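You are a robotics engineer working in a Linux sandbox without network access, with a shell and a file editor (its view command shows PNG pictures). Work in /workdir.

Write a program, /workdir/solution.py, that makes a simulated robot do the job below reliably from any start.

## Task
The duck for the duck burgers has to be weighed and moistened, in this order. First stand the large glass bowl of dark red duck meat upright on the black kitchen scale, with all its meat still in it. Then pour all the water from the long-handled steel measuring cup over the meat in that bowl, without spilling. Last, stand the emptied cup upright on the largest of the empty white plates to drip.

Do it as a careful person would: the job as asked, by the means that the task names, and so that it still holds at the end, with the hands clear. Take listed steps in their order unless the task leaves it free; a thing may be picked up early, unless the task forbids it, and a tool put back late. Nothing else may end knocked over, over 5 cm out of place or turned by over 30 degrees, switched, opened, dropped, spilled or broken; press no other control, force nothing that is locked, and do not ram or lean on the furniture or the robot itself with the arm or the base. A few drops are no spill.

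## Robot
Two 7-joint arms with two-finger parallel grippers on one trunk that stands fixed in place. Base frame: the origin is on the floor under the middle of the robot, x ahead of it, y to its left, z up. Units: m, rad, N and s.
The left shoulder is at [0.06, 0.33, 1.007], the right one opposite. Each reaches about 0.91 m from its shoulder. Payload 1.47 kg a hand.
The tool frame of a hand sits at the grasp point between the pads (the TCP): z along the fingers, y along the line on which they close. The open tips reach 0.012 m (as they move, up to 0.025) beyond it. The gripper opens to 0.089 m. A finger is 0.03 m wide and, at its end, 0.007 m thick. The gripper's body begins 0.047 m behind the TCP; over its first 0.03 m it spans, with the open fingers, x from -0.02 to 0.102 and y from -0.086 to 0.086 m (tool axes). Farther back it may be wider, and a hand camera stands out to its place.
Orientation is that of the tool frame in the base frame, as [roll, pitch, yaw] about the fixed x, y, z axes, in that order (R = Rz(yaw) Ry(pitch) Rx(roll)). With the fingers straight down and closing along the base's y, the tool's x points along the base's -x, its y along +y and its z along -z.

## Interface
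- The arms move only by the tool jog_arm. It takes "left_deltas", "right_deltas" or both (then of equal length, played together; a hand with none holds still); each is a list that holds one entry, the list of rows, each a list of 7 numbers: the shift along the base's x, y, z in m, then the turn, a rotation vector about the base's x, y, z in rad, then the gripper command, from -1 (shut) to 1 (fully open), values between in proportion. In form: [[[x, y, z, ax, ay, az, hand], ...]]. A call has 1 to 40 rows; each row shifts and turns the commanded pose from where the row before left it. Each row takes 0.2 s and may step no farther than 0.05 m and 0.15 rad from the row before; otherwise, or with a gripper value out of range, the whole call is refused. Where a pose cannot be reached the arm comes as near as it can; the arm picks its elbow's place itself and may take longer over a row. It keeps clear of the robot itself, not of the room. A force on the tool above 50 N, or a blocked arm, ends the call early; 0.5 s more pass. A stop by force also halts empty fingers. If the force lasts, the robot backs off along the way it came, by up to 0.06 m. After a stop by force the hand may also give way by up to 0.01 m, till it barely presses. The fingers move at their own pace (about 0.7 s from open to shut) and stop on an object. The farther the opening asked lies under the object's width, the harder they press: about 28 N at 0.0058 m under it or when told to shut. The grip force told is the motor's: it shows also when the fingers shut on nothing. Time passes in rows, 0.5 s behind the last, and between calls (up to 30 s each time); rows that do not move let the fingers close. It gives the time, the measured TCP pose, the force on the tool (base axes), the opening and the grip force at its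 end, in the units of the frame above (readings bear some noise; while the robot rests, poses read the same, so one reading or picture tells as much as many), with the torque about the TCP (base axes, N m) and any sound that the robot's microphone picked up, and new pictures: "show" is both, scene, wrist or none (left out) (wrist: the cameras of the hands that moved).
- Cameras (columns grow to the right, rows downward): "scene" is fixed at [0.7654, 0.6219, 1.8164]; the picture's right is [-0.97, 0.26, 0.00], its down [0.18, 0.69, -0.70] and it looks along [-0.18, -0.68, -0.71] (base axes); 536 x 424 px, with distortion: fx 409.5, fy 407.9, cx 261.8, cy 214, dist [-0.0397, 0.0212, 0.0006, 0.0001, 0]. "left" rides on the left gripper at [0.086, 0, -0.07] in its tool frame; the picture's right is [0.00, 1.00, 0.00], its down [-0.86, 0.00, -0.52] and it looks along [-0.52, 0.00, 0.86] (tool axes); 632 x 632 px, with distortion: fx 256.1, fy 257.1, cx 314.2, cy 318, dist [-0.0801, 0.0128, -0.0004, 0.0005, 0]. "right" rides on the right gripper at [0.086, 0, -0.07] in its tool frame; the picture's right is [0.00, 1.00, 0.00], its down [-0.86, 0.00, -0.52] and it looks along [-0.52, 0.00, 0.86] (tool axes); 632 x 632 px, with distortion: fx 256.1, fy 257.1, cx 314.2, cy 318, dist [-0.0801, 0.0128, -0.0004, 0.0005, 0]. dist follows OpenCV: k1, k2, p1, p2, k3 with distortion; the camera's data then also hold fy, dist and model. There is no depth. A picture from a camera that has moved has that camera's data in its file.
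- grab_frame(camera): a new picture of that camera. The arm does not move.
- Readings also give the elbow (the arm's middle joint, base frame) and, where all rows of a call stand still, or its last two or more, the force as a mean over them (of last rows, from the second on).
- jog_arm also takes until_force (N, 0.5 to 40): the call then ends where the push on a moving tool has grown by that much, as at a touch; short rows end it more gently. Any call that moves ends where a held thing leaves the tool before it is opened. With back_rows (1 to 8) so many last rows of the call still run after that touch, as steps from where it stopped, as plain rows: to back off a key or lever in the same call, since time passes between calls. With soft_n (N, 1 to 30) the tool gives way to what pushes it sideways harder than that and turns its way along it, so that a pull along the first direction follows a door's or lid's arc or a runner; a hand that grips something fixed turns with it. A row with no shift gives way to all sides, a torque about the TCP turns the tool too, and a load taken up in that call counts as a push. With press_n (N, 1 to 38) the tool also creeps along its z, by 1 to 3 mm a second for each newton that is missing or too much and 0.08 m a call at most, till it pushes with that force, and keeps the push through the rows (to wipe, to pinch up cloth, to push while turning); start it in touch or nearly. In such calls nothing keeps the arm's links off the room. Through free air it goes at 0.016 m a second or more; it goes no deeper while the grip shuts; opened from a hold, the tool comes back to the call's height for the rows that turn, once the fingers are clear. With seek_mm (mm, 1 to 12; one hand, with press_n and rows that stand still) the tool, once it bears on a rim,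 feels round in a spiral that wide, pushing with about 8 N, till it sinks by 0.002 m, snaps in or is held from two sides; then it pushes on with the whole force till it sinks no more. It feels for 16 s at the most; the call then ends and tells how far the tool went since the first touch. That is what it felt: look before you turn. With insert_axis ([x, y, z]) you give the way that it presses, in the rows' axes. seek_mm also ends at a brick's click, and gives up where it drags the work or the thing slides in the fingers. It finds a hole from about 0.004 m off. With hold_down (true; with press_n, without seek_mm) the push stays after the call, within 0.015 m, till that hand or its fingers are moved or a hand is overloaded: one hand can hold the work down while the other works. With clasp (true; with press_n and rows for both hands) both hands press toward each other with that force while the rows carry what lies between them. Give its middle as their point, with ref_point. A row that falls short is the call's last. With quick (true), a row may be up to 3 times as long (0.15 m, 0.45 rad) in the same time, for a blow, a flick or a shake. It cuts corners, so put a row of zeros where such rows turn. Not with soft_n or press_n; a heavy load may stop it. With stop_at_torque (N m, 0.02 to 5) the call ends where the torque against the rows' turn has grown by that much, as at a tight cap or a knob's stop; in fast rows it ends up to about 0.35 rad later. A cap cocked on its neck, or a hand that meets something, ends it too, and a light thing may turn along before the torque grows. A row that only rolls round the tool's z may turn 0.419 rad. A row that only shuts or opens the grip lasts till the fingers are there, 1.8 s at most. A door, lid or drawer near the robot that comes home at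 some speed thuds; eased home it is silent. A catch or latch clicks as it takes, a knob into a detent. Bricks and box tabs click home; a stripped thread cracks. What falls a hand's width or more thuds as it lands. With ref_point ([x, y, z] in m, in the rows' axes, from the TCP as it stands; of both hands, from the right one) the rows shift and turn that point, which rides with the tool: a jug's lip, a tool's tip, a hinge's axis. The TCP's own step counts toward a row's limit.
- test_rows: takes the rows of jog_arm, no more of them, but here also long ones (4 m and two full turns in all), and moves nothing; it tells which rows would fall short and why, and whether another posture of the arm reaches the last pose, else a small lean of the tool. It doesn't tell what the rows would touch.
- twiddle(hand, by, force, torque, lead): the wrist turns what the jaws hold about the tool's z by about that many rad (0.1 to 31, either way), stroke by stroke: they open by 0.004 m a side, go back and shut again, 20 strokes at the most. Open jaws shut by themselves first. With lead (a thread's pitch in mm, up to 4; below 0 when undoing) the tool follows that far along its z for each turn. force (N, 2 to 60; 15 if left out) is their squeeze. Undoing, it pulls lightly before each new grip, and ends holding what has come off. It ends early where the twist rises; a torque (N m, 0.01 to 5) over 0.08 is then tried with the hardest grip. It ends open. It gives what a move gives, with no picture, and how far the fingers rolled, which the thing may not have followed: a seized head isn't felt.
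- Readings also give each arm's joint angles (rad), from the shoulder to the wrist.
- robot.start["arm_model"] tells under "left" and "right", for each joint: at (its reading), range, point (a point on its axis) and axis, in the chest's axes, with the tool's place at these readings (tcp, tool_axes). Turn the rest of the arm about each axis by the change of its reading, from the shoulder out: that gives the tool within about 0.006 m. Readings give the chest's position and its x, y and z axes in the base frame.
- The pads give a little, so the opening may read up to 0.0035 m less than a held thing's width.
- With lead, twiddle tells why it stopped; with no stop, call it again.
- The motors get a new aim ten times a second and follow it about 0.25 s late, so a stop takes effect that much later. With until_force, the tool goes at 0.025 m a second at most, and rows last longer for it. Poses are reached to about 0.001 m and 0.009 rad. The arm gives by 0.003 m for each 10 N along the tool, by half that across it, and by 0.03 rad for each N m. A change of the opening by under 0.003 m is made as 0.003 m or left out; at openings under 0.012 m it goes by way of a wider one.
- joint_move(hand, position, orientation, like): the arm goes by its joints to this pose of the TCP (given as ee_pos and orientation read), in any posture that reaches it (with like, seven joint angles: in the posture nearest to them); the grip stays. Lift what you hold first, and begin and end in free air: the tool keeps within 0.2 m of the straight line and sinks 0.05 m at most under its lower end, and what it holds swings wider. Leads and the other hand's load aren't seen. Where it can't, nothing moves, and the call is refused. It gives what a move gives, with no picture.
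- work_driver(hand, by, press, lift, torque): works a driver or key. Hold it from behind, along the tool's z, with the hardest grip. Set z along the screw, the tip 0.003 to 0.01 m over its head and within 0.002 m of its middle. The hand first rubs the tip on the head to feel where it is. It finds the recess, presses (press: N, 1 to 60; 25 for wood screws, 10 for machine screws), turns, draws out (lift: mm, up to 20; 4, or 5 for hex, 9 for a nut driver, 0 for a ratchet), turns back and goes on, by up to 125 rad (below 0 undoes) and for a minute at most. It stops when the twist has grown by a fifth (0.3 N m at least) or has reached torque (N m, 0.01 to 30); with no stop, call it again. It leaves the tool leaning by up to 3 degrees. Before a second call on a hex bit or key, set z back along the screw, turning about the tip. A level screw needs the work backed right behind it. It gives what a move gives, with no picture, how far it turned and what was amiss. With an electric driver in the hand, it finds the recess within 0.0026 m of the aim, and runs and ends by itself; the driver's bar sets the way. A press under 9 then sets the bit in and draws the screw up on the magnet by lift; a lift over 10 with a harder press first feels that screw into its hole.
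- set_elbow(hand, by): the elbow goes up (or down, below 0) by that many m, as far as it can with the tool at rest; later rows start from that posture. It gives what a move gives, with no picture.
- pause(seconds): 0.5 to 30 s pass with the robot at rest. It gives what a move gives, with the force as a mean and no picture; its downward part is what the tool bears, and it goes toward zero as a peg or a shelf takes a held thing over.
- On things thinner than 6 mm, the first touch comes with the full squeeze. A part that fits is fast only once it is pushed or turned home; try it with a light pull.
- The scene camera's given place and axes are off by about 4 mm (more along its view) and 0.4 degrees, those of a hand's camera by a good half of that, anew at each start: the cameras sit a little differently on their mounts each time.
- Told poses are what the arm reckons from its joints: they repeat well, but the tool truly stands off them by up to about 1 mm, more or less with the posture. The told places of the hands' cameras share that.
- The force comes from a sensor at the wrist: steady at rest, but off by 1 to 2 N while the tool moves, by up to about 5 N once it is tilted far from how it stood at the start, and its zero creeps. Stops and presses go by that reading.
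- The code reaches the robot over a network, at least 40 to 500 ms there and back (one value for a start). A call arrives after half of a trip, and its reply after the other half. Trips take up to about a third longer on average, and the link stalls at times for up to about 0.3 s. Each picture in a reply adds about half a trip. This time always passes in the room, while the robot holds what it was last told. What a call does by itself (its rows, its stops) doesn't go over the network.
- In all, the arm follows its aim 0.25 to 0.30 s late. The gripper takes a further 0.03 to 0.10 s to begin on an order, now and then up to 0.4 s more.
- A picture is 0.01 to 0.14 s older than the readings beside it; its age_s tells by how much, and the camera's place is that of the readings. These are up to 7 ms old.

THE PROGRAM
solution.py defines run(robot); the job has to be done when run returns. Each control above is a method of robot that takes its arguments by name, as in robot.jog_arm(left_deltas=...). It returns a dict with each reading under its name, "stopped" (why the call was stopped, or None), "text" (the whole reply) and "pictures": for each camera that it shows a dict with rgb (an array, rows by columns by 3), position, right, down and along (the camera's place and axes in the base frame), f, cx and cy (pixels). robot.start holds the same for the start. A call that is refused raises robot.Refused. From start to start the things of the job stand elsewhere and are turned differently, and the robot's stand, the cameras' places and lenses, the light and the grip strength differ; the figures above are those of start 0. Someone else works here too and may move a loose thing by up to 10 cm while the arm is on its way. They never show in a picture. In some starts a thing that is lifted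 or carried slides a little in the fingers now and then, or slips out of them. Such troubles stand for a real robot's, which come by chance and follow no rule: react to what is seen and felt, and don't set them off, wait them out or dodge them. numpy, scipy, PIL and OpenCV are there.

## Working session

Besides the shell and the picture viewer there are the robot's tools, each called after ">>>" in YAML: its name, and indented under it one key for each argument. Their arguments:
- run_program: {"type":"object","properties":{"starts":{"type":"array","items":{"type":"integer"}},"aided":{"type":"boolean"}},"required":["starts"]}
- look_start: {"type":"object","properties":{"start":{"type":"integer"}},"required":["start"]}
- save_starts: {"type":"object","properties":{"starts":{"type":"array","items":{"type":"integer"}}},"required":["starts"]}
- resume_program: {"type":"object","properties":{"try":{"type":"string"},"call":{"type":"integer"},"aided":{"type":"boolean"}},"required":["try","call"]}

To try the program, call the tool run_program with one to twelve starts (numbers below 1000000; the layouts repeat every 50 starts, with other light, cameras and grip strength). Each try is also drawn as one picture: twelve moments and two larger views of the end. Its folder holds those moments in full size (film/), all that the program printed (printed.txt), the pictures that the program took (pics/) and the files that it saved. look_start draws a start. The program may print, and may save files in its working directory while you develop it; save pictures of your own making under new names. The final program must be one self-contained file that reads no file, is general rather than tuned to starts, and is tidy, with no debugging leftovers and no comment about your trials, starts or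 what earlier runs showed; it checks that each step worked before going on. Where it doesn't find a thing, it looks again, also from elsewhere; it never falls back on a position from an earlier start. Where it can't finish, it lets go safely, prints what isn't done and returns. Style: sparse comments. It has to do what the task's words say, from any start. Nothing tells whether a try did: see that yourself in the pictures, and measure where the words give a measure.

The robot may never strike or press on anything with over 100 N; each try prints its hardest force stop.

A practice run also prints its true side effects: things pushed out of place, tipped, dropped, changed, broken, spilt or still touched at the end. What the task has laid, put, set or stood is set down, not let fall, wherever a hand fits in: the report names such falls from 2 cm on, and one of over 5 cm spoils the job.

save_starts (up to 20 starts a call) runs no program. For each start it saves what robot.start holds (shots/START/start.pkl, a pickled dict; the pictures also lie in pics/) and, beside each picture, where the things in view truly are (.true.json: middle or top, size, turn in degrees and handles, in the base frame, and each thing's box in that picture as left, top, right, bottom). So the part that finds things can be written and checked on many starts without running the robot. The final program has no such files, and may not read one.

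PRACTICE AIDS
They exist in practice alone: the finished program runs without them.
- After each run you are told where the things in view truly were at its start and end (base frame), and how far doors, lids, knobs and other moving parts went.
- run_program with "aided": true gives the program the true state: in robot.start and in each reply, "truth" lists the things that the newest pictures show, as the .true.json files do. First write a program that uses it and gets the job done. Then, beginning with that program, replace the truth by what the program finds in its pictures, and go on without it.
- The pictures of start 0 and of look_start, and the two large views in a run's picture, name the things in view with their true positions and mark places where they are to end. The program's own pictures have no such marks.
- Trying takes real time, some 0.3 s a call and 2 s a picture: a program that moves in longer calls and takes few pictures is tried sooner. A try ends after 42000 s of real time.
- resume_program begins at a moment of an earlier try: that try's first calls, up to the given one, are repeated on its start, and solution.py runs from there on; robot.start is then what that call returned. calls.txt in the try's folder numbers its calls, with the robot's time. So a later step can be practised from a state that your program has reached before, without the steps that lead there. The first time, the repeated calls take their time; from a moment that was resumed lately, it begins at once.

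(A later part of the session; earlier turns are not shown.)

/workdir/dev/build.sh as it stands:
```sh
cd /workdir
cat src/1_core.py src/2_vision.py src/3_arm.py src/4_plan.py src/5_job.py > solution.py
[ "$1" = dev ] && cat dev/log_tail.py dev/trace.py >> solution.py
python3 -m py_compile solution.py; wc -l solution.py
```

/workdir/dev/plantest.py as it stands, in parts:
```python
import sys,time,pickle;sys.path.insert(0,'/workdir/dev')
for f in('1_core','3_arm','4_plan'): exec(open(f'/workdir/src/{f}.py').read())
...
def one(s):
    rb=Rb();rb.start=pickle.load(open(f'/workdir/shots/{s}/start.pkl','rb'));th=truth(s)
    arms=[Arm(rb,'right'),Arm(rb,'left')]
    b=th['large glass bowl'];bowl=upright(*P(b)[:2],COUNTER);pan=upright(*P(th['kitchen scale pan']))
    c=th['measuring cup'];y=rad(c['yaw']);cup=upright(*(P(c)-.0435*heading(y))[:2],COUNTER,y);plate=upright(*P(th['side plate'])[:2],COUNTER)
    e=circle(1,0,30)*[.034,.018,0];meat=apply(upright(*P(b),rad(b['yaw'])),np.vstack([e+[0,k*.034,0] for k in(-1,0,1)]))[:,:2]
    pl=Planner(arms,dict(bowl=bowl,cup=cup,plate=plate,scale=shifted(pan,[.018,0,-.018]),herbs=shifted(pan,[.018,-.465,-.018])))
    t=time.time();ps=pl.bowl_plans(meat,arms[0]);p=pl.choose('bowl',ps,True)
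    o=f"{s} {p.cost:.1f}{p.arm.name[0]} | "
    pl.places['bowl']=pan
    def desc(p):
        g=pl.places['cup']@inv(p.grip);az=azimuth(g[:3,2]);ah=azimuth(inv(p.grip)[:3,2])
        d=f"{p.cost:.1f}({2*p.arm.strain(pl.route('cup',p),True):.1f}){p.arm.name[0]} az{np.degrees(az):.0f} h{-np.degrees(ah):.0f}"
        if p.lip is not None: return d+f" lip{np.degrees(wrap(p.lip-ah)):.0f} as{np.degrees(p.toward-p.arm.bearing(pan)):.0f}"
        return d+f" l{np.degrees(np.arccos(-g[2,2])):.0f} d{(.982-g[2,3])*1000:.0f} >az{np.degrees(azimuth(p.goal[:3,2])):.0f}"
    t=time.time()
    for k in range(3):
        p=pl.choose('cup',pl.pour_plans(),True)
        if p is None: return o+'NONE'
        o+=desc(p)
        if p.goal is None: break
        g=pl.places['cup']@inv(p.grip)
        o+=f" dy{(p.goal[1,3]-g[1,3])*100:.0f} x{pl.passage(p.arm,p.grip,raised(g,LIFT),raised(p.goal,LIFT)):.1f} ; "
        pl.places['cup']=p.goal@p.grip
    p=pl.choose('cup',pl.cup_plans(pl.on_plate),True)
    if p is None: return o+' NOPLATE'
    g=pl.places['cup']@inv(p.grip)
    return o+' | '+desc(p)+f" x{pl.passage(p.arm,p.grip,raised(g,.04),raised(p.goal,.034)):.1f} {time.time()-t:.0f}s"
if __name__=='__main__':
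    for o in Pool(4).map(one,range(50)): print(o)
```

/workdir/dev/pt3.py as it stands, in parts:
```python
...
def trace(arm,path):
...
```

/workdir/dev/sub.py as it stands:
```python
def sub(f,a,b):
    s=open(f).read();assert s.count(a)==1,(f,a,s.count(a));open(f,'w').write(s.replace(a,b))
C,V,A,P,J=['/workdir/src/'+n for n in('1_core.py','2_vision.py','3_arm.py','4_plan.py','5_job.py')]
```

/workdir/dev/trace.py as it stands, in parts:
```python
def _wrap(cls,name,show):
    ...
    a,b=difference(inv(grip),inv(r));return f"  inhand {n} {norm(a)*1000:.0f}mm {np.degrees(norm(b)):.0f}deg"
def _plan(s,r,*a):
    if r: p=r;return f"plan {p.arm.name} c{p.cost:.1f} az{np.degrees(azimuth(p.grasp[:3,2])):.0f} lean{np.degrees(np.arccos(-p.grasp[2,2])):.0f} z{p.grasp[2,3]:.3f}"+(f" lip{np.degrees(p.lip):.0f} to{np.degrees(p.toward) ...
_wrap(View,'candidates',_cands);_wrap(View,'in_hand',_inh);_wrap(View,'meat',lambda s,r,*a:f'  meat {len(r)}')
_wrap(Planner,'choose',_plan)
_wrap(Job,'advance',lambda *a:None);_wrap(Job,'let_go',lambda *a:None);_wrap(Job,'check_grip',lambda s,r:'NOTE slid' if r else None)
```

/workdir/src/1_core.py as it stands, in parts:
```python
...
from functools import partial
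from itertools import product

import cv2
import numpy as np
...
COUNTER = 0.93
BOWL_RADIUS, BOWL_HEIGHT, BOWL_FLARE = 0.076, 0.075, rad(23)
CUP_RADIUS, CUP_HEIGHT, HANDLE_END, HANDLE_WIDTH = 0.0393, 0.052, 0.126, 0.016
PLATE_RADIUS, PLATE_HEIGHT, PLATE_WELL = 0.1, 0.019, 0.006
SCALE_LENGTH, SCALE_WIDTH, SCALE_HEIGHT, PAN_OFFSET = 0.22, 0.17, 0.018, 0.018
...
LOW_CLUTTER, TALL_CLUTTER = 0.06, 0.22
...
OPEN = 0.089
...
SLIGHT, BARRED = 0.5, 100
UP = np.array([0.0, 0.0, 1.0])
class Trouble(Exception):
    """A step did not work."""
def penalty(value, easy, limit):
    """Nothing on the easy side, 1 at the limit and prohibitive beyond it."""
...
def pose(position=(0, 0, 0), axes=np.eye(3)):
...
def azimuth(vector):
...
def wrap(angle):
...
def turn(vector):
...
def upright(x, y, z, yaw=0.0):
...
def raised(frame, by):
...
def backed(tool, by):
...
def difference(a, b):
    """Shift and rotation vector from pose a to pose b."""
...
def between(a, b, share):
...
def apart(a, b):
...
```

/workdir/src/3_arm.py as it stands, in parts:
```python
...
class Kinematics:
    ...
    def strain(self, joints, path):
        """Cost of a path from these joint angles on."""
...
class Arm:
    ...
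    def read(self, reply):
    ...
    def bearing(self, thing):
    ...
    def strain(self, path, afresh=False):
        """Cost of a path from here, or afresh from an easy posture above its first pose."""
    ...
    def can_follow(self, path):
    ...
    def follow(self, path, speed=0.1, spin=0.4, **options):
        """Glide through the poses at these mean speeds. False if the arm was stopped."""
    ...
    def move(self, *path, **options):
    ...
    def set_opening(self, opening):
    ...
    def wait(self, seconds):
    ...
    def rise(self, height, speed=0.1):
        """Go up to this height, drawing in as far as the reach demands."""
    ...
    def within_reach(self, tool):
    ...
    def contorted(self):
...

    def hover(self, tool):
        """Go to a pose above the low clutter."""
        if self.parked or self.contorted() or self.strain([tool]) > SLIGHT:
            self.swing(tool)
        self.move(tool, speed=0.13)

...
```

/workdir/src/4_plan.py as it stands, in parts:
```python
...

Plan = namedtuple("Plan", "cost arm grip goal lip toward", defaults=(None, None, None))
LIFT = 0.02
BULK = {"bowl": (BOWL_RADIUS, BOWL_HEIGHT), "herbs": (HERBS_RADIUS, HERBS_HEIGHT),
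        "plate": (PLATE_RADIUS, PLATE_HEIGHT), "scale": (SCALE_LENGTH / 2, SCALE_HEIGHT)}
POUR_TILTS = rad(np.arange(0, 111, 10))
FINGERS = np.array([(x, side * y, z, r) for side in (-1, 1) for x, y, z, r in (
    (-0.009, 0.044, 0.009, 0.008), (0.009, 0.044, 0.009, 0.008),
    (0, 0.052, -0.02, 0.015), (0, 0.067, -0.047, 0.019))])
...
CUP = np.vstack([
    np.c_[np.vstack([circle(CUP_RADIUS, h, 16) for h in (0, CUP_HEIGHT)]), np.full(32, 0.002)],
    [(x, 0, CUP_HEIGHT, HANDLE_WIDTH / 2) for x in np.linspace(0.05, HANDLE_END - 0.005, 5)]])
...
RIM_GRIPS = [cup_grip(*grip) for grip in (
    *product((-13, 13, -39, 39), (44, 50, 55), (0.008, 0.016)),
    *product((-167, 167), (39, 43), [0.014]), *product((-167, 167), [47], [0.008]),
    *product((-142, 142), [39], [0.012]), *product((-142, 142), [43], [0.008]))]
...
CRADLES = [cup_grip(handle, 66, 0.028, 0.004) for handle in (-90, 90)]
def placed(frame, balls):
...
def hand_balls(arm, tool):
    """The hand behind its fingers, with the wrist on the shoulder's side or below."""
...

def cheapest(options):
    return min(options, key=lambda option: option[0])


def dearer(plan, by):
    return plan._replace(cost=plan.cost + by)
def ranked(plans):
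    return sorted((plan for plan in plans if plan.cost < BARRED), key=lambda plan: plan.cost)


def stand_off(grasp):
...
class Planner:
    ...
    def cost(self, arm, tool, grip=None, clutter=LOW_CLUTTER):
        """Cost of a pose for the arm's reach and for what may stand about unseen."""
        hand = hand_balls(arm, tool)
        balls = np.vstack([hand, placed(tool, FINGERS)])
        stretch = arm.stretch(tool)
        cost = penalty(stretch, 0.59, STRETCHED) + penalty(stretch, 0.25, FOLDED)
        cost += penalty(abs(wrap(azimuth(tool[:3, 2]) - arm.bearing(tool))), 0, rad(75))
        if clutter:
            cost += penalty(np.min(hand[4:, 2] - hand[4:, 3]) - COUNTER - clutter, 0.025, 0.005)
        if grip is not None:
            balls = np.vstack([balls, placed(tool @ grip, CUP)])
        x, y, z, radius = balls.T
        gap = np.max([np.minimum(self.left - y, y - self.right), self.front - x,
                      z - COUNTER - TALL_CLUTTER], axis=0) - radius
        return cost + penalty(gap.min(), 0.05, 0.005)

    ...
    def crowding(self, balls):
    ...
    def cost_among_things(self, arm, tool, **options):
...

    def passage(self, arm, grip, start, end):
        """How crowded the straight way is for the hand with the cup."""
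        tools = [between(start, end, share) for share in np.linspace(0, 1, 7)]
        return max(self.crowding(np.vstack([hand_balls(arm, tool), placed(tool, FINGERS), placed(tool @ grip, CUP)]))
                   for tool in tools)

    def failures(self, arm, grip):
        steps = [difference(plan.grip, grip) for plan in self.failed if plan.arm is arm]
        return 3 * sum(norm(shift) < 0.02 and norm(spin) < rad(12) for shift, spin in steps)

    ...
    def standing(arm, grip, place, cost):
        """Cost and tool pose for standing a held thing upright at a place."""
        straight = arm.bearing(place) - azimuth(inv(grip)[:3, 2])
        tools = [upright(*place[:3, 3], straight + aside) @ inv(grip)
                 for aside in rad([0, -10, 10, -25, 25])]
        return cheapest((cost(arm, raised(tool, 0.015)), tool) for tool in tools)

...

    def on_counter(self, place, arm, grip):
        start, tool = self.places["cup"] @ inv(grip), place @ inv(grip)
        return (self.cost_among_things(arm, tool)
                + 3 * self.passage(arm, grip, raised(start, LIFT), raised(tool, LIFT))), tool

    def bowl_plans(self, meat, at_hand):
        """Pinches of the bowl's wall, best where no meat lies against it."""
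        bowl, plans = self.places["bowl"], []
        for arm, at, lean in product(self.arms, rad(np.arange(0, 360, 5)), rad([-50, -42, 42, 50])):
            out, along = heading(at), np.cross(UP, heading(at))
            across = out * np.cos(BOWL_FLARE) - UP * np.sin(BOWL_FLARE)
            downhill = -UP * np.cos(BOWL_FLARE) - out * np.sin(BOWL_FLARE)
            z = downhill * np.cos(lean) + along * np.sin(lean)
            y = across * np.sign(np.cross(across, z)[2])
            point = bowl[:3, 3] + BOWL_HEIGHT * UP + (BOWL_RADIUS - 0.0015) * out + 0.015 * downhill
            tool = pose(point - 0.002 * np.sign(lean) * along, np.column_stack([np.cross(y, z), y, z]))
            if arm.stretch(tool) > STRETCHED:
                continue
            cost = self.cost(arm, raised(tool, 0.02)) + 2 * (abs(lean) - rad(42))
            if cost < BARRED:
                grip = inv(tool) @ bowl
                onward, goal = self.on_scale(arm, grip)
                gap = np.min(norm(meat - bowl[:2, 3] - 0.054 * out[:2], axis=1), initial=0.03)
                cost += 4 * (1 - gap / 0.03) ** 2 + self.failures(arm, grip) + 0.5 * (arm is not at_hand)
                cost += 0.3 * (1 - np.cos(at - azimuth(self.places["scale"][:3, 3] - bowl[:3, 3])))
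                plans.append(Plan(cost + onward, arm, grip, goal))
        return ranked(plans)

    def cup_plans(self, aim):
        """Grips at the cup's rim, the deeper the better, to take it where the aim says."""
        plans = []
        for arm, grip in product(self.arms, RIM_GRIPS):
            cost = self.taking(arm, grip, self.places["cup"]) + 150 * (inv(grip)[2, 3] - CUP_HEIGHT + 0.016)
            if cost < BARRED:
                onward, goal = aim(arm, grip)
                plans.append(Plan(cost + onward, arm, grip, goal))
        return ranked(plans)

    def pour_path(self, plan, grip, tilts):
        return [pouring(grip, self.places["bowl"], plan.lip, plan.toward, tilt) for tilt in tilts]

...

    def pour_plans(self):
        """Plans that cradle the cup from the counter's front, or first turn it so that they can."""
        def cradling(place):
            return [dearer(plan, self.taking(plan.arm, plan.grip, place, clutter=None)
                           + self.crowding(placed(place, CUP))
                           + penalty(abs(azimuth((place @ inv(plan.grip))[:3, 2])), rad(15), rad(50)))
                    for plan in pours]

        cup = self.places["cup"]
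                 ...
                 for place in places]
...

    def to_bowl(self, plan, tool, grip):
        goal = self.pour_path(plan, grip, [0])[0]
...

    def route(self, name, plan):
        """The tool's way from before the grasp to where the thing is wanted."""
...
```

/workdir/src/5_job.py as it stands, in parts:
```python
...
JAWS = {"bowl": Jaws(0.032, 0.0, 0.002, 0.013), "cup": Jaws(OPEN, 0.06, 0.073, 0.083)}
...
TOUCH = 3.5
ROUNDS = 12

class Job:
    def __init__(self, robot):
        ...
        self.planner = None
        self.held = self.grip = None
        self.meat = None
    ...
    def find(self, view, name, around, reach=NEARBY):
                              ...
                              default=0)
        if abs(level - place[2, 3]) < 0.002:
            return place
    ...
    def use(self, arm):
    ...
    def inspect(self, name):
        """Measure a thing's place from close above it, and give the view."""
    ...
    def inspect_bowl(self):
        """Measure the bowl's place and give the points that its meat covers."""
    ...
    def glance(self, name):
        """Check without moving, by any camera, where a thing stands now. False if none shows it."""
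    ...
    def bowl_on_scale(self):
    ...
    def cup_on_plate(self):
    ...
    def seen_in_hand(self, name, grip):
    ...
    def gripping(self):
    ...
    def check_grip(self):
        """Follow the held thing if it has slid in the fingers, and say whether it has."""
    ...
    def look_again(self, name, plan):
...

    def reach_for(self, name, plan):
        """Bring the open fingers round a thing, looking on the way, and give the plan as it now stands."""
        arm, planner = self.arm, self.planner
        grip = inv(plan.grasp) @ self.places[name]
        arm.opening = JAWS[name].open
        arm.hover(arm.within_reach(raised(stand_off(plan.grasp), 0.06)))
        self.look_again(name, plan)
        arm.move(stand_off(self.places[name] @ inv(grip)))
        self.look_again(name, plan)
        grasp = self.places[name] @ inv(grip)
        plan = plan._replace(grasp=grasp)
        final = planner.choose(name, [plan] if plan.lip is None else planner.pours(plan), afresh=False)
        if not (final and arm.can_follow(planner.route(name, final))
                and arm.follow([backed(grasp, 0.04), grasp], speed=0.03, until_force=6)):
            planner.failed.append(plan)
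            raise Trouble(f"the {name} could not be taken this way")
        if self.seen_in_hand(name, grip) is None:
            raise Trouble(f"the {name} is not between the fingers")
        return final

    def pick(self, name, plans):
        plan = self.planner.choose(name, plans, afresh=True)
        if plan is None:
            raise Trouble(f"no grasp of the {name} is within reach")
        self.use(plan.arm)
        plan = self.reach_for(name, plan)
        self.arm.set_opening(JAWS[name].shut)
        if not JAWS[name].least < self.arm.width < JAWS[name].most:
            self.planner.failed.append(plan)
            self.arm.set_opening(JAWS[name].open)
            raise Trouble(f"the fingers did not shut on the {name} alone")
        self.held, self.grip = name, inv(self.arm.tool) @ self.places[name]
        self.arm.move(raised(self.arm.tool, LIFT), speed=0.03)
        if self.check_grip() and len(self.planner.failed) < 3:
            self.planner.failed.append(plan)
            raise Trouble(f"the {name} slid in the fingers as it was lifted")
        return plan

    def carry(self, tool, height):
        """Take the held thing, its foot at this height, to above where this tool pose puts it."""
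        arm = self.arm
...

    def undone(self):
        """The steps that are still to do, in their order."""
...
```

```bash
cd /workdir && python3 - <<'EOF'
import sys;sys.path.insert(0,'/workdir/dev')
from sub import *
sub(P,'''    *product((-13, 13, -39, 39), (44, 50, 55), (0.008, 0.016)),
''','''    *product((-13, 13, -39, 39, -142, 142, -167, 167), (5, 25), [0.022]),
    *product((-13, 13, -39, 39), (44, 50, 55), (0.008, 0.016)),
''')
sub(P,'''        cost += penalty(abs(wrap(azimuth(tool[:3, 2]) - arm.bearing(tool))), 0, rad(75))
''','''        leeway = np.interp(-tool[2, 2], [0.8, 1], rad([75, 135]))
        cost += penalty(abs(wrap(azimuth(tool[:3, 2]) - arm.bearing(tool))), 0, leeway)
''')
sub(P,"for share in np.linspace(0, 1, 7)]","for share in np.linspace(0, 1, 10)]")
s=open(P).read()
a=s.index('    def on_counter(');b=s.index('    def bowl_plans(')
s=s[:a]+'''    def on_counter(self, options, arm, grip):
        """Cost and tool pose for turning the cup to the best of these rated places."""
        start, best = self.places["cup"] @ inv(grip), (BARRED, None)
        for cost, place in options:
            tool = place @ inv(grip)
            if cost < best[0]:
                cost += self.cost_among_things(arm, tool)
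            if cost < best[0]:
                best = cheapest([best, (cost + 3 * self.passage(arm, grip, start, tool, LIFT / 2), tool)])
        return best

'''+s[b:]
a=s.index('    def passage(');b=s.index('    def failures(')
s=s[:a]+'''    def passage(self, arm, grip, start, end, lift):
        """How crowded the straight way is for the hand with the cup, lifted by this much."""
        def balls(tool):
            return np.vstack([hand_balls(arm, tool), placed(tool, FINGERS), placed(tool @ grip, CUP)])

        return max(self.crowding(balls(raised(between(start, end, share), lift)))
                   for share in np.linspace(0, 1, 10))

'''+s[b:]
a=s.index('    def pour_plans(');b=s.index('    def to_bowl(')
s=s[:a]+'''    def cradling(self, cup, pours):
        """The best of the pours once it is counted what it costs to take the cup at this place."""
        def taking(plan):
            from_front = penalty(abs(azimuth((cup @ inv(plan.grip))[:3, 2])), rad(15), rad(50))
            return from_front + self.taking(plan.arm, plan.grip, cup, clutter=None)

        return self.choose(cup, ranked(dearer(plan, taking(plan)) for plan in pours), afresh=True)

    def pour_plans(self):
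        """Plans that cradle the cup and pour, or first turn it so that this goes well."""
        cup, options = self.places["cup"], []
        pours = [plan for arm, grip in product(self.arms, CRADLES) for plan in self.pours(arm, grip)[:1]]
        for aside in (0, -0.03, 0.03):
            places = [upright(*cup[:3, 3] + (0, aside, 0), yaw) for yaw in rad(np.arange(0, 360, 6))]
            costs = [self.cradling(place, pours).cost + self.crowding(placed(place, CUP)) for place in places]
            options += zip(ndimage.maximum_filter1d(costs, 3, mode="wrap") + 10 * abs(aside) + 1, places)
        options.sort(key=lambda option: option[0])
        return ranked([self.cradling(cup, pours), *self.cup_plans(partial(self.on_counter, options))])

'''+s[b:]
a=s.index('    def route(')
s=s[:a]+'''    def route(self, place, plan):
        """The tool's way from before the thing at this place to where that is wanted."""
        grasp = place @ inv(plan.grip)
        if plan.goal is None:
            onward = self.to_bowl(plan, grasp, plan.grip) + self.pour_path(plan, plan.grip, POUR_TILTS)
        else:
            onward = [plan.arm.within_reach(raised(tool, 0.08)) for tool in (grasp, plan.goal)] + [plan.goal]
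        return [stand_off(grasp), grasp, *onward]

    def choose(self, place, plans, afresh):
        """The best of the ranked plans once the strain on the joints is counted."""
        best = Plan(BARRED)
        for plan in plans[:60]:
            if plan.cost < best.cost:
                best = cheapest([best, dearer(plan, 2 * plan.arm.strain(self.route(place, plan), afresh))])
        return best
'''
s=s.replace('defaults=(None, None, None))','defaults=[None] * 5)').replace('CUP_HEIGHT + 0.016)','CUP_HEIGHT + 0.022)')
open(P,'w').write(s)

s=open('dev/plantest.py').read()
a=s.index("    t=time.time();ps=pl.bowl_plans");b=s.index("if __name__")
s=s[:a]+'''    o=f"{s} y{np.degrees(y):.0f} "
    pl.places['bowl']=pan
    def desc(p):
        g=pl.places['cup']@inv(p.grip);az=azimuth(g[:3,2]);ah=azimuth(inv(p.grip)[:3,2])
        d=f"{p.cost:.1f}({2*p.arm.strain(pl.route(pl.places['cup'],p),True):.1f}){p.arm.name[0]} a{np.degrees(az):.0f} h{-np.degrees(ah):.0f}"
        if p.lip is not None: return d
        return d+f" l{np.degrees(np.arccos(-g[2,2])):.0f} d{(.982-g[2,3])*1000:.0f} >{np.degrees(azimuth(p.goal[:3,2])):.0f}"
    t=time.time()
    for k in range(3):
        p=pl.choose(pl.places['cup'],pl.pour_plans(),True)
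        if p.arm is None: return o+'NONE'
        o+=desc(p)
        if p.goal is None: break
        g=pl.places['cup']@inv(p.grip);x=pl.passage(p.arm,p.grip,g,p.goal,.01);dy=round((p.goal[1,3]-g[1,3])*100)
        o+=(f" dy{dy}" if dy else '')+(f" x{x:.1f}" if x else '')+"; "
        pl.places['cup']=p.goal@p.grip
    p=pl.choose(pl.places['cup'],pl.cup_plans(pl.on_plate),True)
    if p.arm is None: return o+' NOPLATE'
    g=pl.places['cup']@inv(p.grip);x=pl.passage(p.arm,p.grip,g,p.goal,.034)
    return o+' | '+desc(p)+(f" x{x:.1f}" if x else '')+f" {time.time()-t:.0f}s"
'''+s[b:].replace('range(50)','eval(sys.argv[1])')
open('dev/plantest.py','w').write(s)
EOF
time OMP_NUM_THREADS=1 python3 dev/plantest.py "range(50)"
```

```text
Still running in the background as job /tmp/bash_jobs.1000/bb096cb20379 (pid 6372).
```

```bash
cd /workdir && python3 - <<'EOF'
import sys;sys.path.insert(0,'/workdir/dev')
from sub import *
sub(A,'''    def hover(self, tool):
        """Go to a pose above the low clutter."""
        if self.parked or self.contorted() or self.strain([tool]) > SLIGHT:
''','''    def hover(self, tool, onward=()):
        """Go to a pose above the low clutter, in a posture that suits the onward path."""
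        if self.parked or self.contorted() or self.strain([tool, *onward]) > SLIGHT:
''')
s=open(J).read()
s=s.replace("self.held = self.grip = None","self.held = self.grip = self.home = None")
a=s.index('    def reach_for(');b=s.index('    def undone(')
s=s[:a]+'''    def reach_for(self, name, plan):
        """Bring the open fingers round a thing, looking on the way, and give the plan as it now stands."""
        arm, planner = self.arm, self.planner
        arm.opening = JAWS[name].open
        route = planner.route(self.places[name], plan)
        arm.hover(arm.within_reach(raised(route[0], 0.06)), route)
        self.look_again(name, plan)
        arm.move(stand_off(self.places[name] @ inv(plan.grip)))
        self.look_again(name, plan)
        place = self.places[name]
        grasp = place @ inv(plan.grip)
        final = planner.choose(place, [plan] if plan.lip is None else planner.pours(arm, plan.grip), afresh=False)
        if not (final.cost < BARRED and arm.can_follow(planner.route(place, final))
                and arm.follow([backed(grasp, 0.04), grasp], speed=0.03, until_force=6)):
            planner.failed.append(plan)
            raise Trouble(f"the {name} could not be taken this way")
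        if self.seen_in_hand(name, plan.grip) is None:
            raise Trouble(f"the {name} is not between the fingers")
        return final

    def pick(self, name, plans):
        plan = self.planner.choose(self.places[name], plans, afresh=True)
        if plan.cost >= BARRED:
            raise Trouble(f"no grasp of the {name} is within reach")
        self.use(plan.arm)
        plan = self.reach_for(name, plan)
        self.arm.set_opening(JAWS[name].shut)
        if not JAWS[name].least < self.arm.width < JAWS[name].most:
            self.planner.failed.append(plan)
            self.arm.set_opening(JAWS[name].open)
            raise Trouble(f"the fingers did not shut on the {name} alone")
        self.held, self.grip, self.home = name, inv(self.arm.tool) @ self.places[name], self.arm.tool
        self.arm.move(raised(self.home, LIFT), speed=0.03)
        if self.check_grip() and len(self.planner.failed) < 3:
            self.planner.failed.append(plan)
            raise Trouble(f"the {name} slid in the fingers as it was lifted")
        return plan

    def carry(self, tool, height):
        """Take the held thing, its foot at this height, to above where this tool pose puts it."""
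        arm = self.arm
        arm.rise(arm.tool[2, 3] + height - (arm.tool @ self.grip)[2, 3], speed=0.06)
        arm.move(arm.within_reach(raised(tool, height - (tool @ self.grip)[2, 3])), speed=0.08)
        self.check_grip()

    def deliver(self, support, aim, lift):
        """Carry the held thing over, keeping an eye on the support, and stand it there."""
        def goal():
            cost, tool = aim(self.arm, self.grip)
            if cost >= BARRED:
                raise Trouble(f"the {support} is out of this hand's reach")
            return tool

        seen = False
        for short in (0.2, 0.0):
            tool = goal()
            share = min(short / max(apart(self.arm.tool, tool), 0.01), 1)
            self.carry(between(tool, self.arm.tool, share), COUNTER + lift)
            seen |= self.glance(support)
        if not seen:
            self.let_go()
            self.inspect(support)
            raise Trouble(f"the {support} was not to be seen on the way")
        if apart(self.arm.tool, goal()) > 0.04:
            self.carry(goal(), COUNTER + lift)
        self.set_down(goal())

    def set_down(self, tool):
        """Lower the held thing till it bears on its support, and let go. An early touch is tried again."""
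        arm = self.arm
        arm.move(raised(tool, np.clip(arm.tool[2, 3] - tool[2, 3], 0.01, 0.03)), speed=0.06)
        arm.wait(0.5)
        hanging = arm.load
        for depth, early in ((0.008, 0.008), (0.02, 0.04)):
            touched = not arm.follow([raised(tool, -depth)], speed=0.01, until_force=TOUCH)
            if arm.load < hanging - 2.5 or touched and arm.tool[2, 3] < tool[2, 3] + early:
                return self.release(tool)
        raise Trouble(f"nothing bears the {self.held} where it was to stand")

    def release(self, tool):
        """Open the fingers, sink to this pose should the cup's handle rest on one, and draw back."""
        arm, name = self.arm, self.held
        self.places[name] = pose((arm.tool @ self.grip)[:3, 3])
        arm.set_opening(JAWS[name].open)
        self.held = None
        if name == "cup" and arm.tool[2, 3] > tool[2, 3] + 0.003:
            arm.follow([tool], speed=0.01, until_force=TOUCH)
        self.withdraw()

    def withdraw(self):
        arm = self.arm
        if arm.tool[2, 3] < COUNTER + 0.16:
            arm.move(backed(arm.tool, 0.035), raised(backed(arm.tool, 0.06), 0.03), speed=0.05)
        arm.opening = OPEN

    def let_go(self):
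        """Stand what is held back where it came from, or else below the hand, and get clear."""
        arm, home = self.arm, self.home
        arm.wait(1.0)
        if self.held and arm.width < JAWS[self.held].shut + 0.002:
            self.doubts.add(f"the {self.held} slipped out of the fingers"
                            + (" and may have spilt" if self.held == "cup" and not self.poured else ""))
            self.places[self.held] = upright(*(arm.tool @ self.grip)[:2, 3], COUNTER)
            self.held = None
        if not self.held:
            return self.withdraw()
        try:
            if apart(arm.tool, home) > 0.02:
                arm.rise(min(arm.tool[2, 3] + LIFT, home[2, 3] + 0.14), speed=0.06)
                level = turn(difference(home, arm.tool)[1] * UP) @ home[:3, :3]
                arm.move(pose(arm.tool[:3, 3], level))
                arm.move(arm.within_reach(raised(home, arm.tool[2, 3] - home[2, 3])), speed=0.08)
            self.set_down(home)
        except Trouble:
            if not self.held:
                raise
            lowest = raised(arm.tool, home[2, 3] - arm.tool[2, 3])
            arm.follow([raised(lowest, -0.02)], speed=0.015, until_force=TOUCH)
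            self.release(lowest)

    # The steps

    def weigh(self):
        meat = self.inspect_bowl()
        if not self.bowl_on_scale():
            self.pick("bowl", self.planner.bowl_plans(meat, self.arm))
            self.deliver("scale", self.planner.on_scale, LOW_CLUTTER + 0.025)
            self.inspect_bowl()

    def tilt(self, plan, tilts, spin):
        self.arm.move(*self.planner.pour_path(plan, self.grip, tilts), speed=0.06, spin=spin)
        return self.check_grip()

    def pour(self):
        self.inspect("cup")
        self.glance("plate")
        plan = self.pick("cup", self.planner.pour_plans())
        if plan.lip is None:
            return self.set_down(plan.goal)
        seen = self.glance("bowl")
        if self.bowl_on_scale():
            for tool in self.planner.to_bowl(plan, self.arm.tool, self.grip):
                self.arm.move(tool, speed=0.07)
            self.check_grip()
            self.tilt(plan, POUR_TILTS[:3], 0.25)
            seen |= self.glance("bowl")
        if not (seen and self.bowl_on_scale()):
            self.let_go()
            self.inspect("bowl")
            raise Trouble("the bowl was not seen on the scale")
        for first in (2, 5, 8):
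            slid = self.tilt(plan, POUR_TILTS[first:first + 4], 0.15)
        if slid:
            self.tilt(plan, POUR_TILTS[-1:], 0.15)
        self.arm.wait(2.0)
        if not self.gripping() or (self.arm.tool @ self.grip)[2, 2] > np.cos(rad(100)):
            raise Trouble("the cup was not tipped far enough to empty it")
        self.poured = True
        self.tilt(plan, POUR_TILTS[:4:-1], 0.42)
        self.tilt(plan, POUR_TILTS[5::-1], 0.42)
        self.let_go()

    def rest_cup(self):
        self.inspect("plate")
        self.inspect("cup")
        if not self.cup_on_plate():
            plan = self.pick("cup", self.planner.cup_plans(self.planner.on_plate))
            crowding = partial(self.planner.passage, self.arm, self.grip, self.home, plan.goal)
            lift = min(PLATE_HEIGHT + 0.02, SCALE_HEIGHT + BOWL_HEIGHT + 0.028, key=crowding)
            self.deliver("plate", self.planner.on_plate, lift)
            self.inspect("cup")
            self.glance("plate")

'''+s[b:]
s=s.replace("ROUNDS = 12","ROUNDS = 16")
open(J,'w').write(s)
s=open('dev/trace.py').read()
a=s.index('def _plan');b=s.index("_wrap(View,'candidates'")
s=s[:a]+'''def _plan(s,p,name,*a):
    g=s.places[name]@inv(p.grip);return f"plan {name} {p.arm.name} c{p.cost:.1f} az{np.degrees(azimuth(g[:3,2])):.0f} lean{np.degrees(np.arccos(-g[2,2])):.0f} z{g[2,3]:.3f} h{-np.degrees(azimuth(inv(p.grip)[:3,2])):.0f}"+(f" lip{np.degrees(p.lip):.0f} to{np.degrees(p.toward):.0f}" if p.lip is not None else f" >{np.degrees(azimuth(p.goal[:3,2])):.0f}")
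'''+s[b:].replace("_wrap(Planner,'choose',_plan)","_wrap(Job,'reach_for',_plan)")
open('dev/trace.py','w').write(s)
EOF
grep -h -A1 'weigh/glance' runs/01[4-8]*/printed.txt | grep -v '^--' | paste - - | awk '{print $3, ($NF=="MISS")}' | sort | uniq -c
```

```text
     32 left 0
      7 left 1
     29 right 0
     39 right 1
      7 scene 0
```

```bash
cat /tmp/bash_jobs.1000/bb096cb20379/stdout /tmp/bash_jobs.1000/bb096cb20379/stderr; nproc
```

```text
0 y83 3.9(0.0)r a122 h-39 l5 d22 >-51; 2.0(0.1)r a-0 h-90 | 1.0(0.0)l a-51 h-39 l44 d16 >-25 54s
1 y-42 3.8(0.3)r a48 h-90 | 0.0(0.0)l a-29 h-13 l25 d22 >-19 24s
2 y53 5.1(0.0)l a40 h13 l5 d22 >-127; 3.2(0.3)l a-24 h-90 | 0.0(0.0)r a53 h-167 l25 d22 >31 54s
3 y78 3.8(0.0)r a117 h-39 l5 d22 >-51; 1.9(0.1)r a-0 h-90 | 1.2(0.0)l a-51 h-39 l50 d16 >-9 68s
4 y-8 3.1(0.0)l a5 h-13 l5 d22 >-53; 2.0(0.0)r a24 h-90 | 0.0(0.0)l a-27 h-39 l25 d22 >-23 39s
5 y-104 4.1(0.0)r a38 h-142 l5 d22 >28; 3.1(0.3)l a-24 h-90 | 0.1(0.0)l a-75 h-39 l25 d22 >-19 58s
6 y-17 3.1(0.0)l a-4 h-13 l5 d22 >-71; 1.9(0.1)r a6 h-90 | 1.1(0.0)r a58 h-142 l25 d22 >20 66s
7 y77 3.9(0.0)r a116 h-39 l5 d22 >-57; 2.0(0.1)r a-6 h-90 | 2.0(0.0)r a71 h-167 l43 d14 >19 62s
8 y-104 2.8(0.4)r a-14 h-90 | 3.1(0.0)l a38 h-142 l39 d12 >-19 25s
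9 y-165 3.3(0.0)r a-23 h-142 l25 d22 >64; 2.0(0.2)r a12 h-90 | 1.6(0.1)l a-39 h-39 l50 d16 >-25 62s
10 y18 3.8(0.0)l a5 h13 l5 d22 >-97; 2.3(0.3)r a6 h-90 | 1.3(0.0)r a58 h-142 l25 d22 >16 55s
11 y112 3.8(0.0)l a-30 h142 l25 d22 >-16 dy3; 2.7(0.3)r a36 h90 | 1.3(0.0)l a-41 h167 l43 d14 >-16 58s
12 y93 4.2(0.0)l a-49 h142 l25 d22 >-10 dy3; 2.6(0.0)r a42 h90 | 1.5(0.0)l a-35 h167 l43 d14 >-19 55s
13 y75 4.3(0.0)r a-67 h142 l5 d22 >104; 2.4(0.2)r a-24 h-90 | 1.3(0.0)l a-75 h-39 l50 d16 >-24 71s
14 y137 2.7(0.0)r a47 h90 | 1.5(0.0)l a-30 h167 l43 d14 >-19 28s
15 y-134 3.1(0.0)r a8 h-142 l25 d22 >64; 2.2(0.3)r a12 h-90 | 1.7(0.0)l a-39 h-39 l50 d16 >-24 61s
16 y-78 2.4(0.2)r a12 h-90 | 1.1(0.0)l a64 h-142 l25 d22 >-21 19s
17 y48 3.7(0.0)l a35 h13 l5 d22 >-109; 2.0(0.1)r a-6 h-90 | 1.1(0.0)l a-57 h-39 l50 d16 >-23 56s
18 y-104 3.2(0.7)r a-14 h-90 | 0.5(0.0)r a38 h-142 l25 d22 >19 28s
19 y-99 6.3(0.0)l a-86 h-13 l25 d22 >-35 dy-3; 4.2(1.0)r a42 h-90 | 1.7(0.0)l a-9 h-39 l50 d16 >-22 39s
20 y136 2.7(0.0)r a46 h90 | 2.0(0.0)r a97 h39 l50 d16 >22 30s
21 y-178 6.2(0.0)r a-11 h-167 l5 d22 >35; 6.1(0.0)r a10 h-142 l5 d22 >10; 6.1(0.0)r a10 h-142 l5 d22 >10;  | 2.6(0.2)l a-93 h-39 l44 d16 >-22 82s
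22 y-119 5.0(0.0)r a74 h167 l25 d22 >-35 dy-3 x0.1; 2.6(0.0)r a42 h90 | 2.5(0.2)r a93 h39 l50 d16 >23 x3.2 43s
23 y-109 3.4(0.0)r a33 h-142 l5 d22 >46; 2.2(0.2)r a-6 h-90 | 0.4(0.0)r a46 h-142 l25 d22 >17 49s
24 y52 7.1(0.0)r a91 h-39 l5 d22 >-57 dy3 x1.1; 2.0(0.1)r a-6 h-90 | 1.7(0.0)r a71 h-167 l43 d14 >20 61s
25 y94 4.5(0.0)r a-48 h142 l5 d22 >92 x0.1; 3.0(0.3)l a-36 h-90 | 0.1(0.0)l a-87 h-39 l5 d22 >-29 51s
26 y-15 3.7(0.0)l a-2 h-13 l5 d22 >-83; 2.3(0.3)r a-6 h-90 | 1.6(0.0)r a71 h-167 l43 d14 >17 53s
27 y-17 5.8(0.0)l a-4 h-13 l5 d22 >-83 dy-3; 5.3(0.0)r a46 h-142 l5 d22 >46; 5.3(0.0)r a46 h-142 l5 d22 >46;  | 0.0(0.0)l a-57 h-39 l25 d22 >-19 70s
28 y-110 2.8(0.3)r a-20 h-90 | 1.1(0.0)r a32 h-142 l25 d22 >22 30s
29 y162 3.5(0.0)r a-31 h-167 l25 d22 >83; 2.0(0.2)r a6 h-90 | 1.2(0.0)l a-45 h-39 l50 d16 >-9 60s
30 y-83 4.3(0.0)l a-44 h-39 l25 d22 >-45 dy-3; 3.2(0.8)r a6 h-90 | 1.8(0.1)l a-45 h-39 l44 d16 >-22 50s
31 y179 3.4(0.0)r a-14 h-167 l25 d22 >83; 2.2(0.3)r a6 h-90 | 1.2(0.0)l a-45 h-39 l50 d16 >-9 54s
32 y-164 4.0(0.0)r a3 h-167 l5 d22 >83; 3.0(0.7)r a6 h-90 | 1.1(0.0)r a58 h-142 l25 d22 >20 49s
33 y-138 3.5(0.0)r a4 h-142 l25 d22 >64; 2.2(0.0)r a12 h-90 | 0.3(0.0)l a-39 h-39 l25 d22 >-20 45s
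34 y-17 3.1(0.0)l a22 h-39 l5 d22 >-33; 2.1(0.3)r a18 h-90 | 4.3(0.0)l a-59 h-13 l44 d8 >-19 50s
35 y115 4.0(0.0)l a-27 h142 l25 d22 >-16 dy3; 2.3(0.0)r a36 h90 | 2.1(0.1)l a-41 h167 l43 d14 >-22 52s
36 y-6 9.7(0.0)r a33 h-39 l5 d22 >-69 dy3 x1.8; 2.3(0.1)r a-18 h-90 | 1.2(0.0)l a-69 h-39 l44 d16 >-16 68s
37 y-33 3.0(0.0)l a6 h-39 l5 d22 >-33; 1.9(0.0)r a18 h-90 | 1.4(0.0)l a-33 h-39 l44 d16 >-20 46s
38 y82 3.7(0.0)l a43 h39 l5 d22 >-123; 1.8(0.1)r a6 h-90 | 1.7(0.2)l a-45 h-39 l50 d16 >-26 57s
39 y179 5.0(0.0)r a-14 h-167 l5 d22 >65 dy-3; 3.3(0.5)l a-12 h-90 | 0.1(0.0)l a-63 h-39 l25 d22 >-19 52s
40 y-3 3.5(0.0)l a10 h-13 l25 d22 >-65 dy-3; 2.0(0.2)r a12 h-90 | 1.4(0.0)r a64 h-142 l25 d22 >22 49s
41 y-148 3.9(0.0)r a19 h-167 l25 d22 >77 dy-3; 2.0(0.1)r a-0 h-90 | 2.8(0.1)r a77 h-167 l43 d14 >22 36s
42 y-48 2.9(0.0)l a-9 h-39 l5 d22 >-33; 1.8(0.0)r a18 h-90 | 1.1(0.1)l a-33 h-39 l44 d16 >-23 48s
43 y77 4.5(0.0)r a-65 h142 l5 d22 >110; 2.5(0.3)r a-18 h-90 | 0.3(0.0)r a34 h-142 l25 d22 >17 62s
44 y-129 2.9(0.0)r a13 h-142 l25 d22 >64; 1.8(0.0)r a12 h-90 | 1.0(0.0)l a-39 h-39 l44 d16 >-16 56s
45 y0 3.3(0.0)l a-13 h13 l5 d22 >-91; 1.8(0.0)r a12 h-90 | 1.0(0.0)l a-39 h-39 l44 d16 >-16 58s
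46 y40 5.1(0.0)l a27 h13 l5 d22 >-127 dy-3; 3.0(0.3)l a-24 h-90 | 0.1(0.0)l a-75 h-39 l25 d22 >-19 63s
47 y123 4.4(0.0)r a-19 h142 l5 d22 >92 dy-3; 3.0(0.3)l a-36 h-90 | 0.2(0.0)l a-87 h-39 l25 d22 >-19 24s
48 y171 3.9(0.0)r a-22 h-167 l5 d22 >77; 2.7(0.5)r a-0 h-90 | 1.5(0.0)r a52 h-142 l25 d22 >19 59s
49 y-113 2.9(0.3)r a-23 h-90 | 2.0(0.0)l a-74 h-39 l44 d16 >-22 31s

real	10m53.771s
user	18m25.796s
sys	0m1.264s
2
```

```bash
cd /workdir && python3 - <<'EOF'
import sys;sys.path.insert(0,'/workdir/dev')
from sub import *
s=open(P).read()
a=s.index('    def cradling(');b=s.index('    def to_bowl(')
s=s[:a]+'''    def cradling(self, cup, pours):
        """The best of the pours for the cup at this place, with the hand coming from the counter's front."""
        plans = ranked(dearer(plan, penalty(abs(azimuth((cup @ inv(plan.grip))[:3, 2])), rad(15), rad(50)))
                       for plan in pours)
        return self.choose(cup, [dearer(plan, self.taking(plan.arm, plan.grip, cup, clutter=None)) for plan in plans])

    def pour_plan(self):
        """A plan to cradle the cup and pour, or one that first turns the cup so that this goes well."""
        cup = self.places["cup"]
        pours = ranked(plan for arm, grip in product(self.arms, CRADLES) for plan in self.pours(arm, grip)[:1])
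        best = self.cradling(cup, pours)
        for aside, effort in ((0, 1.5), (-0.03, 2.3), (0.03, 2.3)):
            if pours and pours[0].cost + effort < best.cost:
                places = [upright(*cup[:3, 3] + (0, aside, 0), yaw) for yaw in rad(np.arange(0, 360, 6))]
                costs = [self.cradling(place, pours).cost + self.crowding(placed(place, CUP)) for place in places]
                options = sorted(zip(ndimage.maximum_filter1d(costs, 3, mode="wrap") + effort, places), key=COST)
                best = min(best, self.cup_plan(partial(self.on_counter, options)), key=COST)
        return best

'''+s[b:]
a=s.index('    def cup_plans(');b=s.index('    def pour_path(')
s=s[:a]+'''    def cup_plan(self, aim):
        """A grip over the cup's rim, the deeper the better, to take it where the aim says."""
        cup, plans = self.places["cup"], []
        for arm, grip in product(self.arms, RIM_GRIPS):
            cost = self.taking(arm, grip, cup) + 150 * (inv(grip)[2, 3] - CUP_HEIGHT + 0.022)
            onward, goal = aim(arm, grip) if cost < BARRED else (BARRED, None)
            if onward < BARRED:
                cost += self.passage(arm, grip, cup @ inv(grip), goal, OVER_PLATE)
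                plans.append(Plan(cost + onward, arm, grip, goal))
        return self.choose(cup, plans)

'''+s[b:]
a=s.index('    def choose(')
s=s[:a]+'''    def choose(self, place, plans, afresh=True):
        """The best of the plans once the strain on the joints is counted."""
        best = Plan(BARRED)
        for plan in ranked(plans)[:60]:
            if plan.cost < best.cost:
                best = min(best, dearer(plan, 2 * plan.arm.strain(self.route(place, plan), afresh)), key=COST)
        return best
'''
open(P,'w').write(s)
sub(P,'''def cheapest(options):
    return min(options, key=lambda option: option[0])


''','')
sub(P,"key=lambda plan: plan.cost)","key=COST)")
sub(P,"LIFT = 0.02\n","COST = itemgetter(0)\nLIFT, OVER_PLATE, OVER_BOWL = 0.02, PLATE_HEIGHT + 0.02, SCALE_HEIGHT + BOWL_HEIGHT + 0.028\n")
sub(C,"from itertools import product\n","from itertools import product\nfrom operator import itemgetter\n")
sub(P,"return cheapest((cost(arm, raised(tool, 0.015)), tool) for tool in tools)","return min(((cost(arm, raised(tool, 0.015)), tool) for tool in tools), key=COST)")
sub(P,"best = cheapest([best, (cost + 3 * self.passage(arm, grip, start, tool, LIFT / 2), tool)])","best = min(best, (cost + 3 * self.passage(arm, grip, start, tool, LIFT / 2), tool), key=COST)")
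sub(P,'''    def bowl_plans(self, meat, at_hand):
        """Pinches of''','''    def bowl_plan(self, meat, at_hand):
        """A pinch of''')
sub(P,'''                plans.append(Plan(cost + onward, arm, grip, goal))
        return ranked(plans)
''','''                plans.append(Plan(cost + onward, arm, grip, goal))
        return self.choose(bowl, plans)
''')
sub(J,'''    def pick(self, name, plans):
        plan = self.planner.choose(self.places[name], plans, afresh=True)
''','''    def pick(self, name, plan):
''')
sub(J,"bowl_plans","bowl_plan");sub(J,"pour_plans","pour_plan");sub(J,"cup_plans","cup_plan")
sub(J,'''            lift = min(PLATE_HEIGHT + 0.02, SCALE_HEIGHT + BOWL_HEIGHT + 0.028, key=crowding)
            self.deliver("plate", self.planner.on_plate, lift)
''','''            self.deliver("plate", self.planner.on_plate, min(OVER_PLATE, OVER_BOWL, key=crowding))
''')
sub(J,"if abs(level - place[2, 3]) < 0.002:","if np.isclose(level, place[2, 3]):")
s=open('dev/plantest.py').read()
s=s.replace("pl.choose(pl.places['cup'],pl.pour_plans(),True)","pl.pour_plan()").replace("pl.choose(pl.places['cup'],pl.cup_plans(pl.on_plate),True)","pl.cup_plan(pl.on_plate)").replace("Pool(4)","Pool(2)")
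open('dev/plantest.py','w').write(s)
EOF
sh dev/build.sh dev; time OMP_NUM_THREADS=1 python3 dev/plantest.py "[0,19,21,22,24,27,36,41]"
```

```text
1204 solution.pymultiprocessing.pool.RemoteTraceback: 
"""
Traceback (most recent call last):
  File "/workdir/dev/plantest.py", line 29, in one
    p=pl.cup_plan(pl.on_plate)
  File "<string>", line 195, in cup_plan
  File "<string>", line 154, in on_plate
NameError: name 'cheapest' is not defined
"""

The above exception was the direct cause of the following exception:

Traceback (most recent call last):
  File "/workdir/dev/plantest.py", line 34, in <module>
    for o in Pool(2).map(one,eval(sys.argv[1])): print(o)
             ~~~~~~~~~~~^^^^^^^^^^^^^^^^^^^^^^^
NameError: name 'cheapest' is not defined

real	1m21.575s
user	2m15.881s
sys	0m0.310s
```

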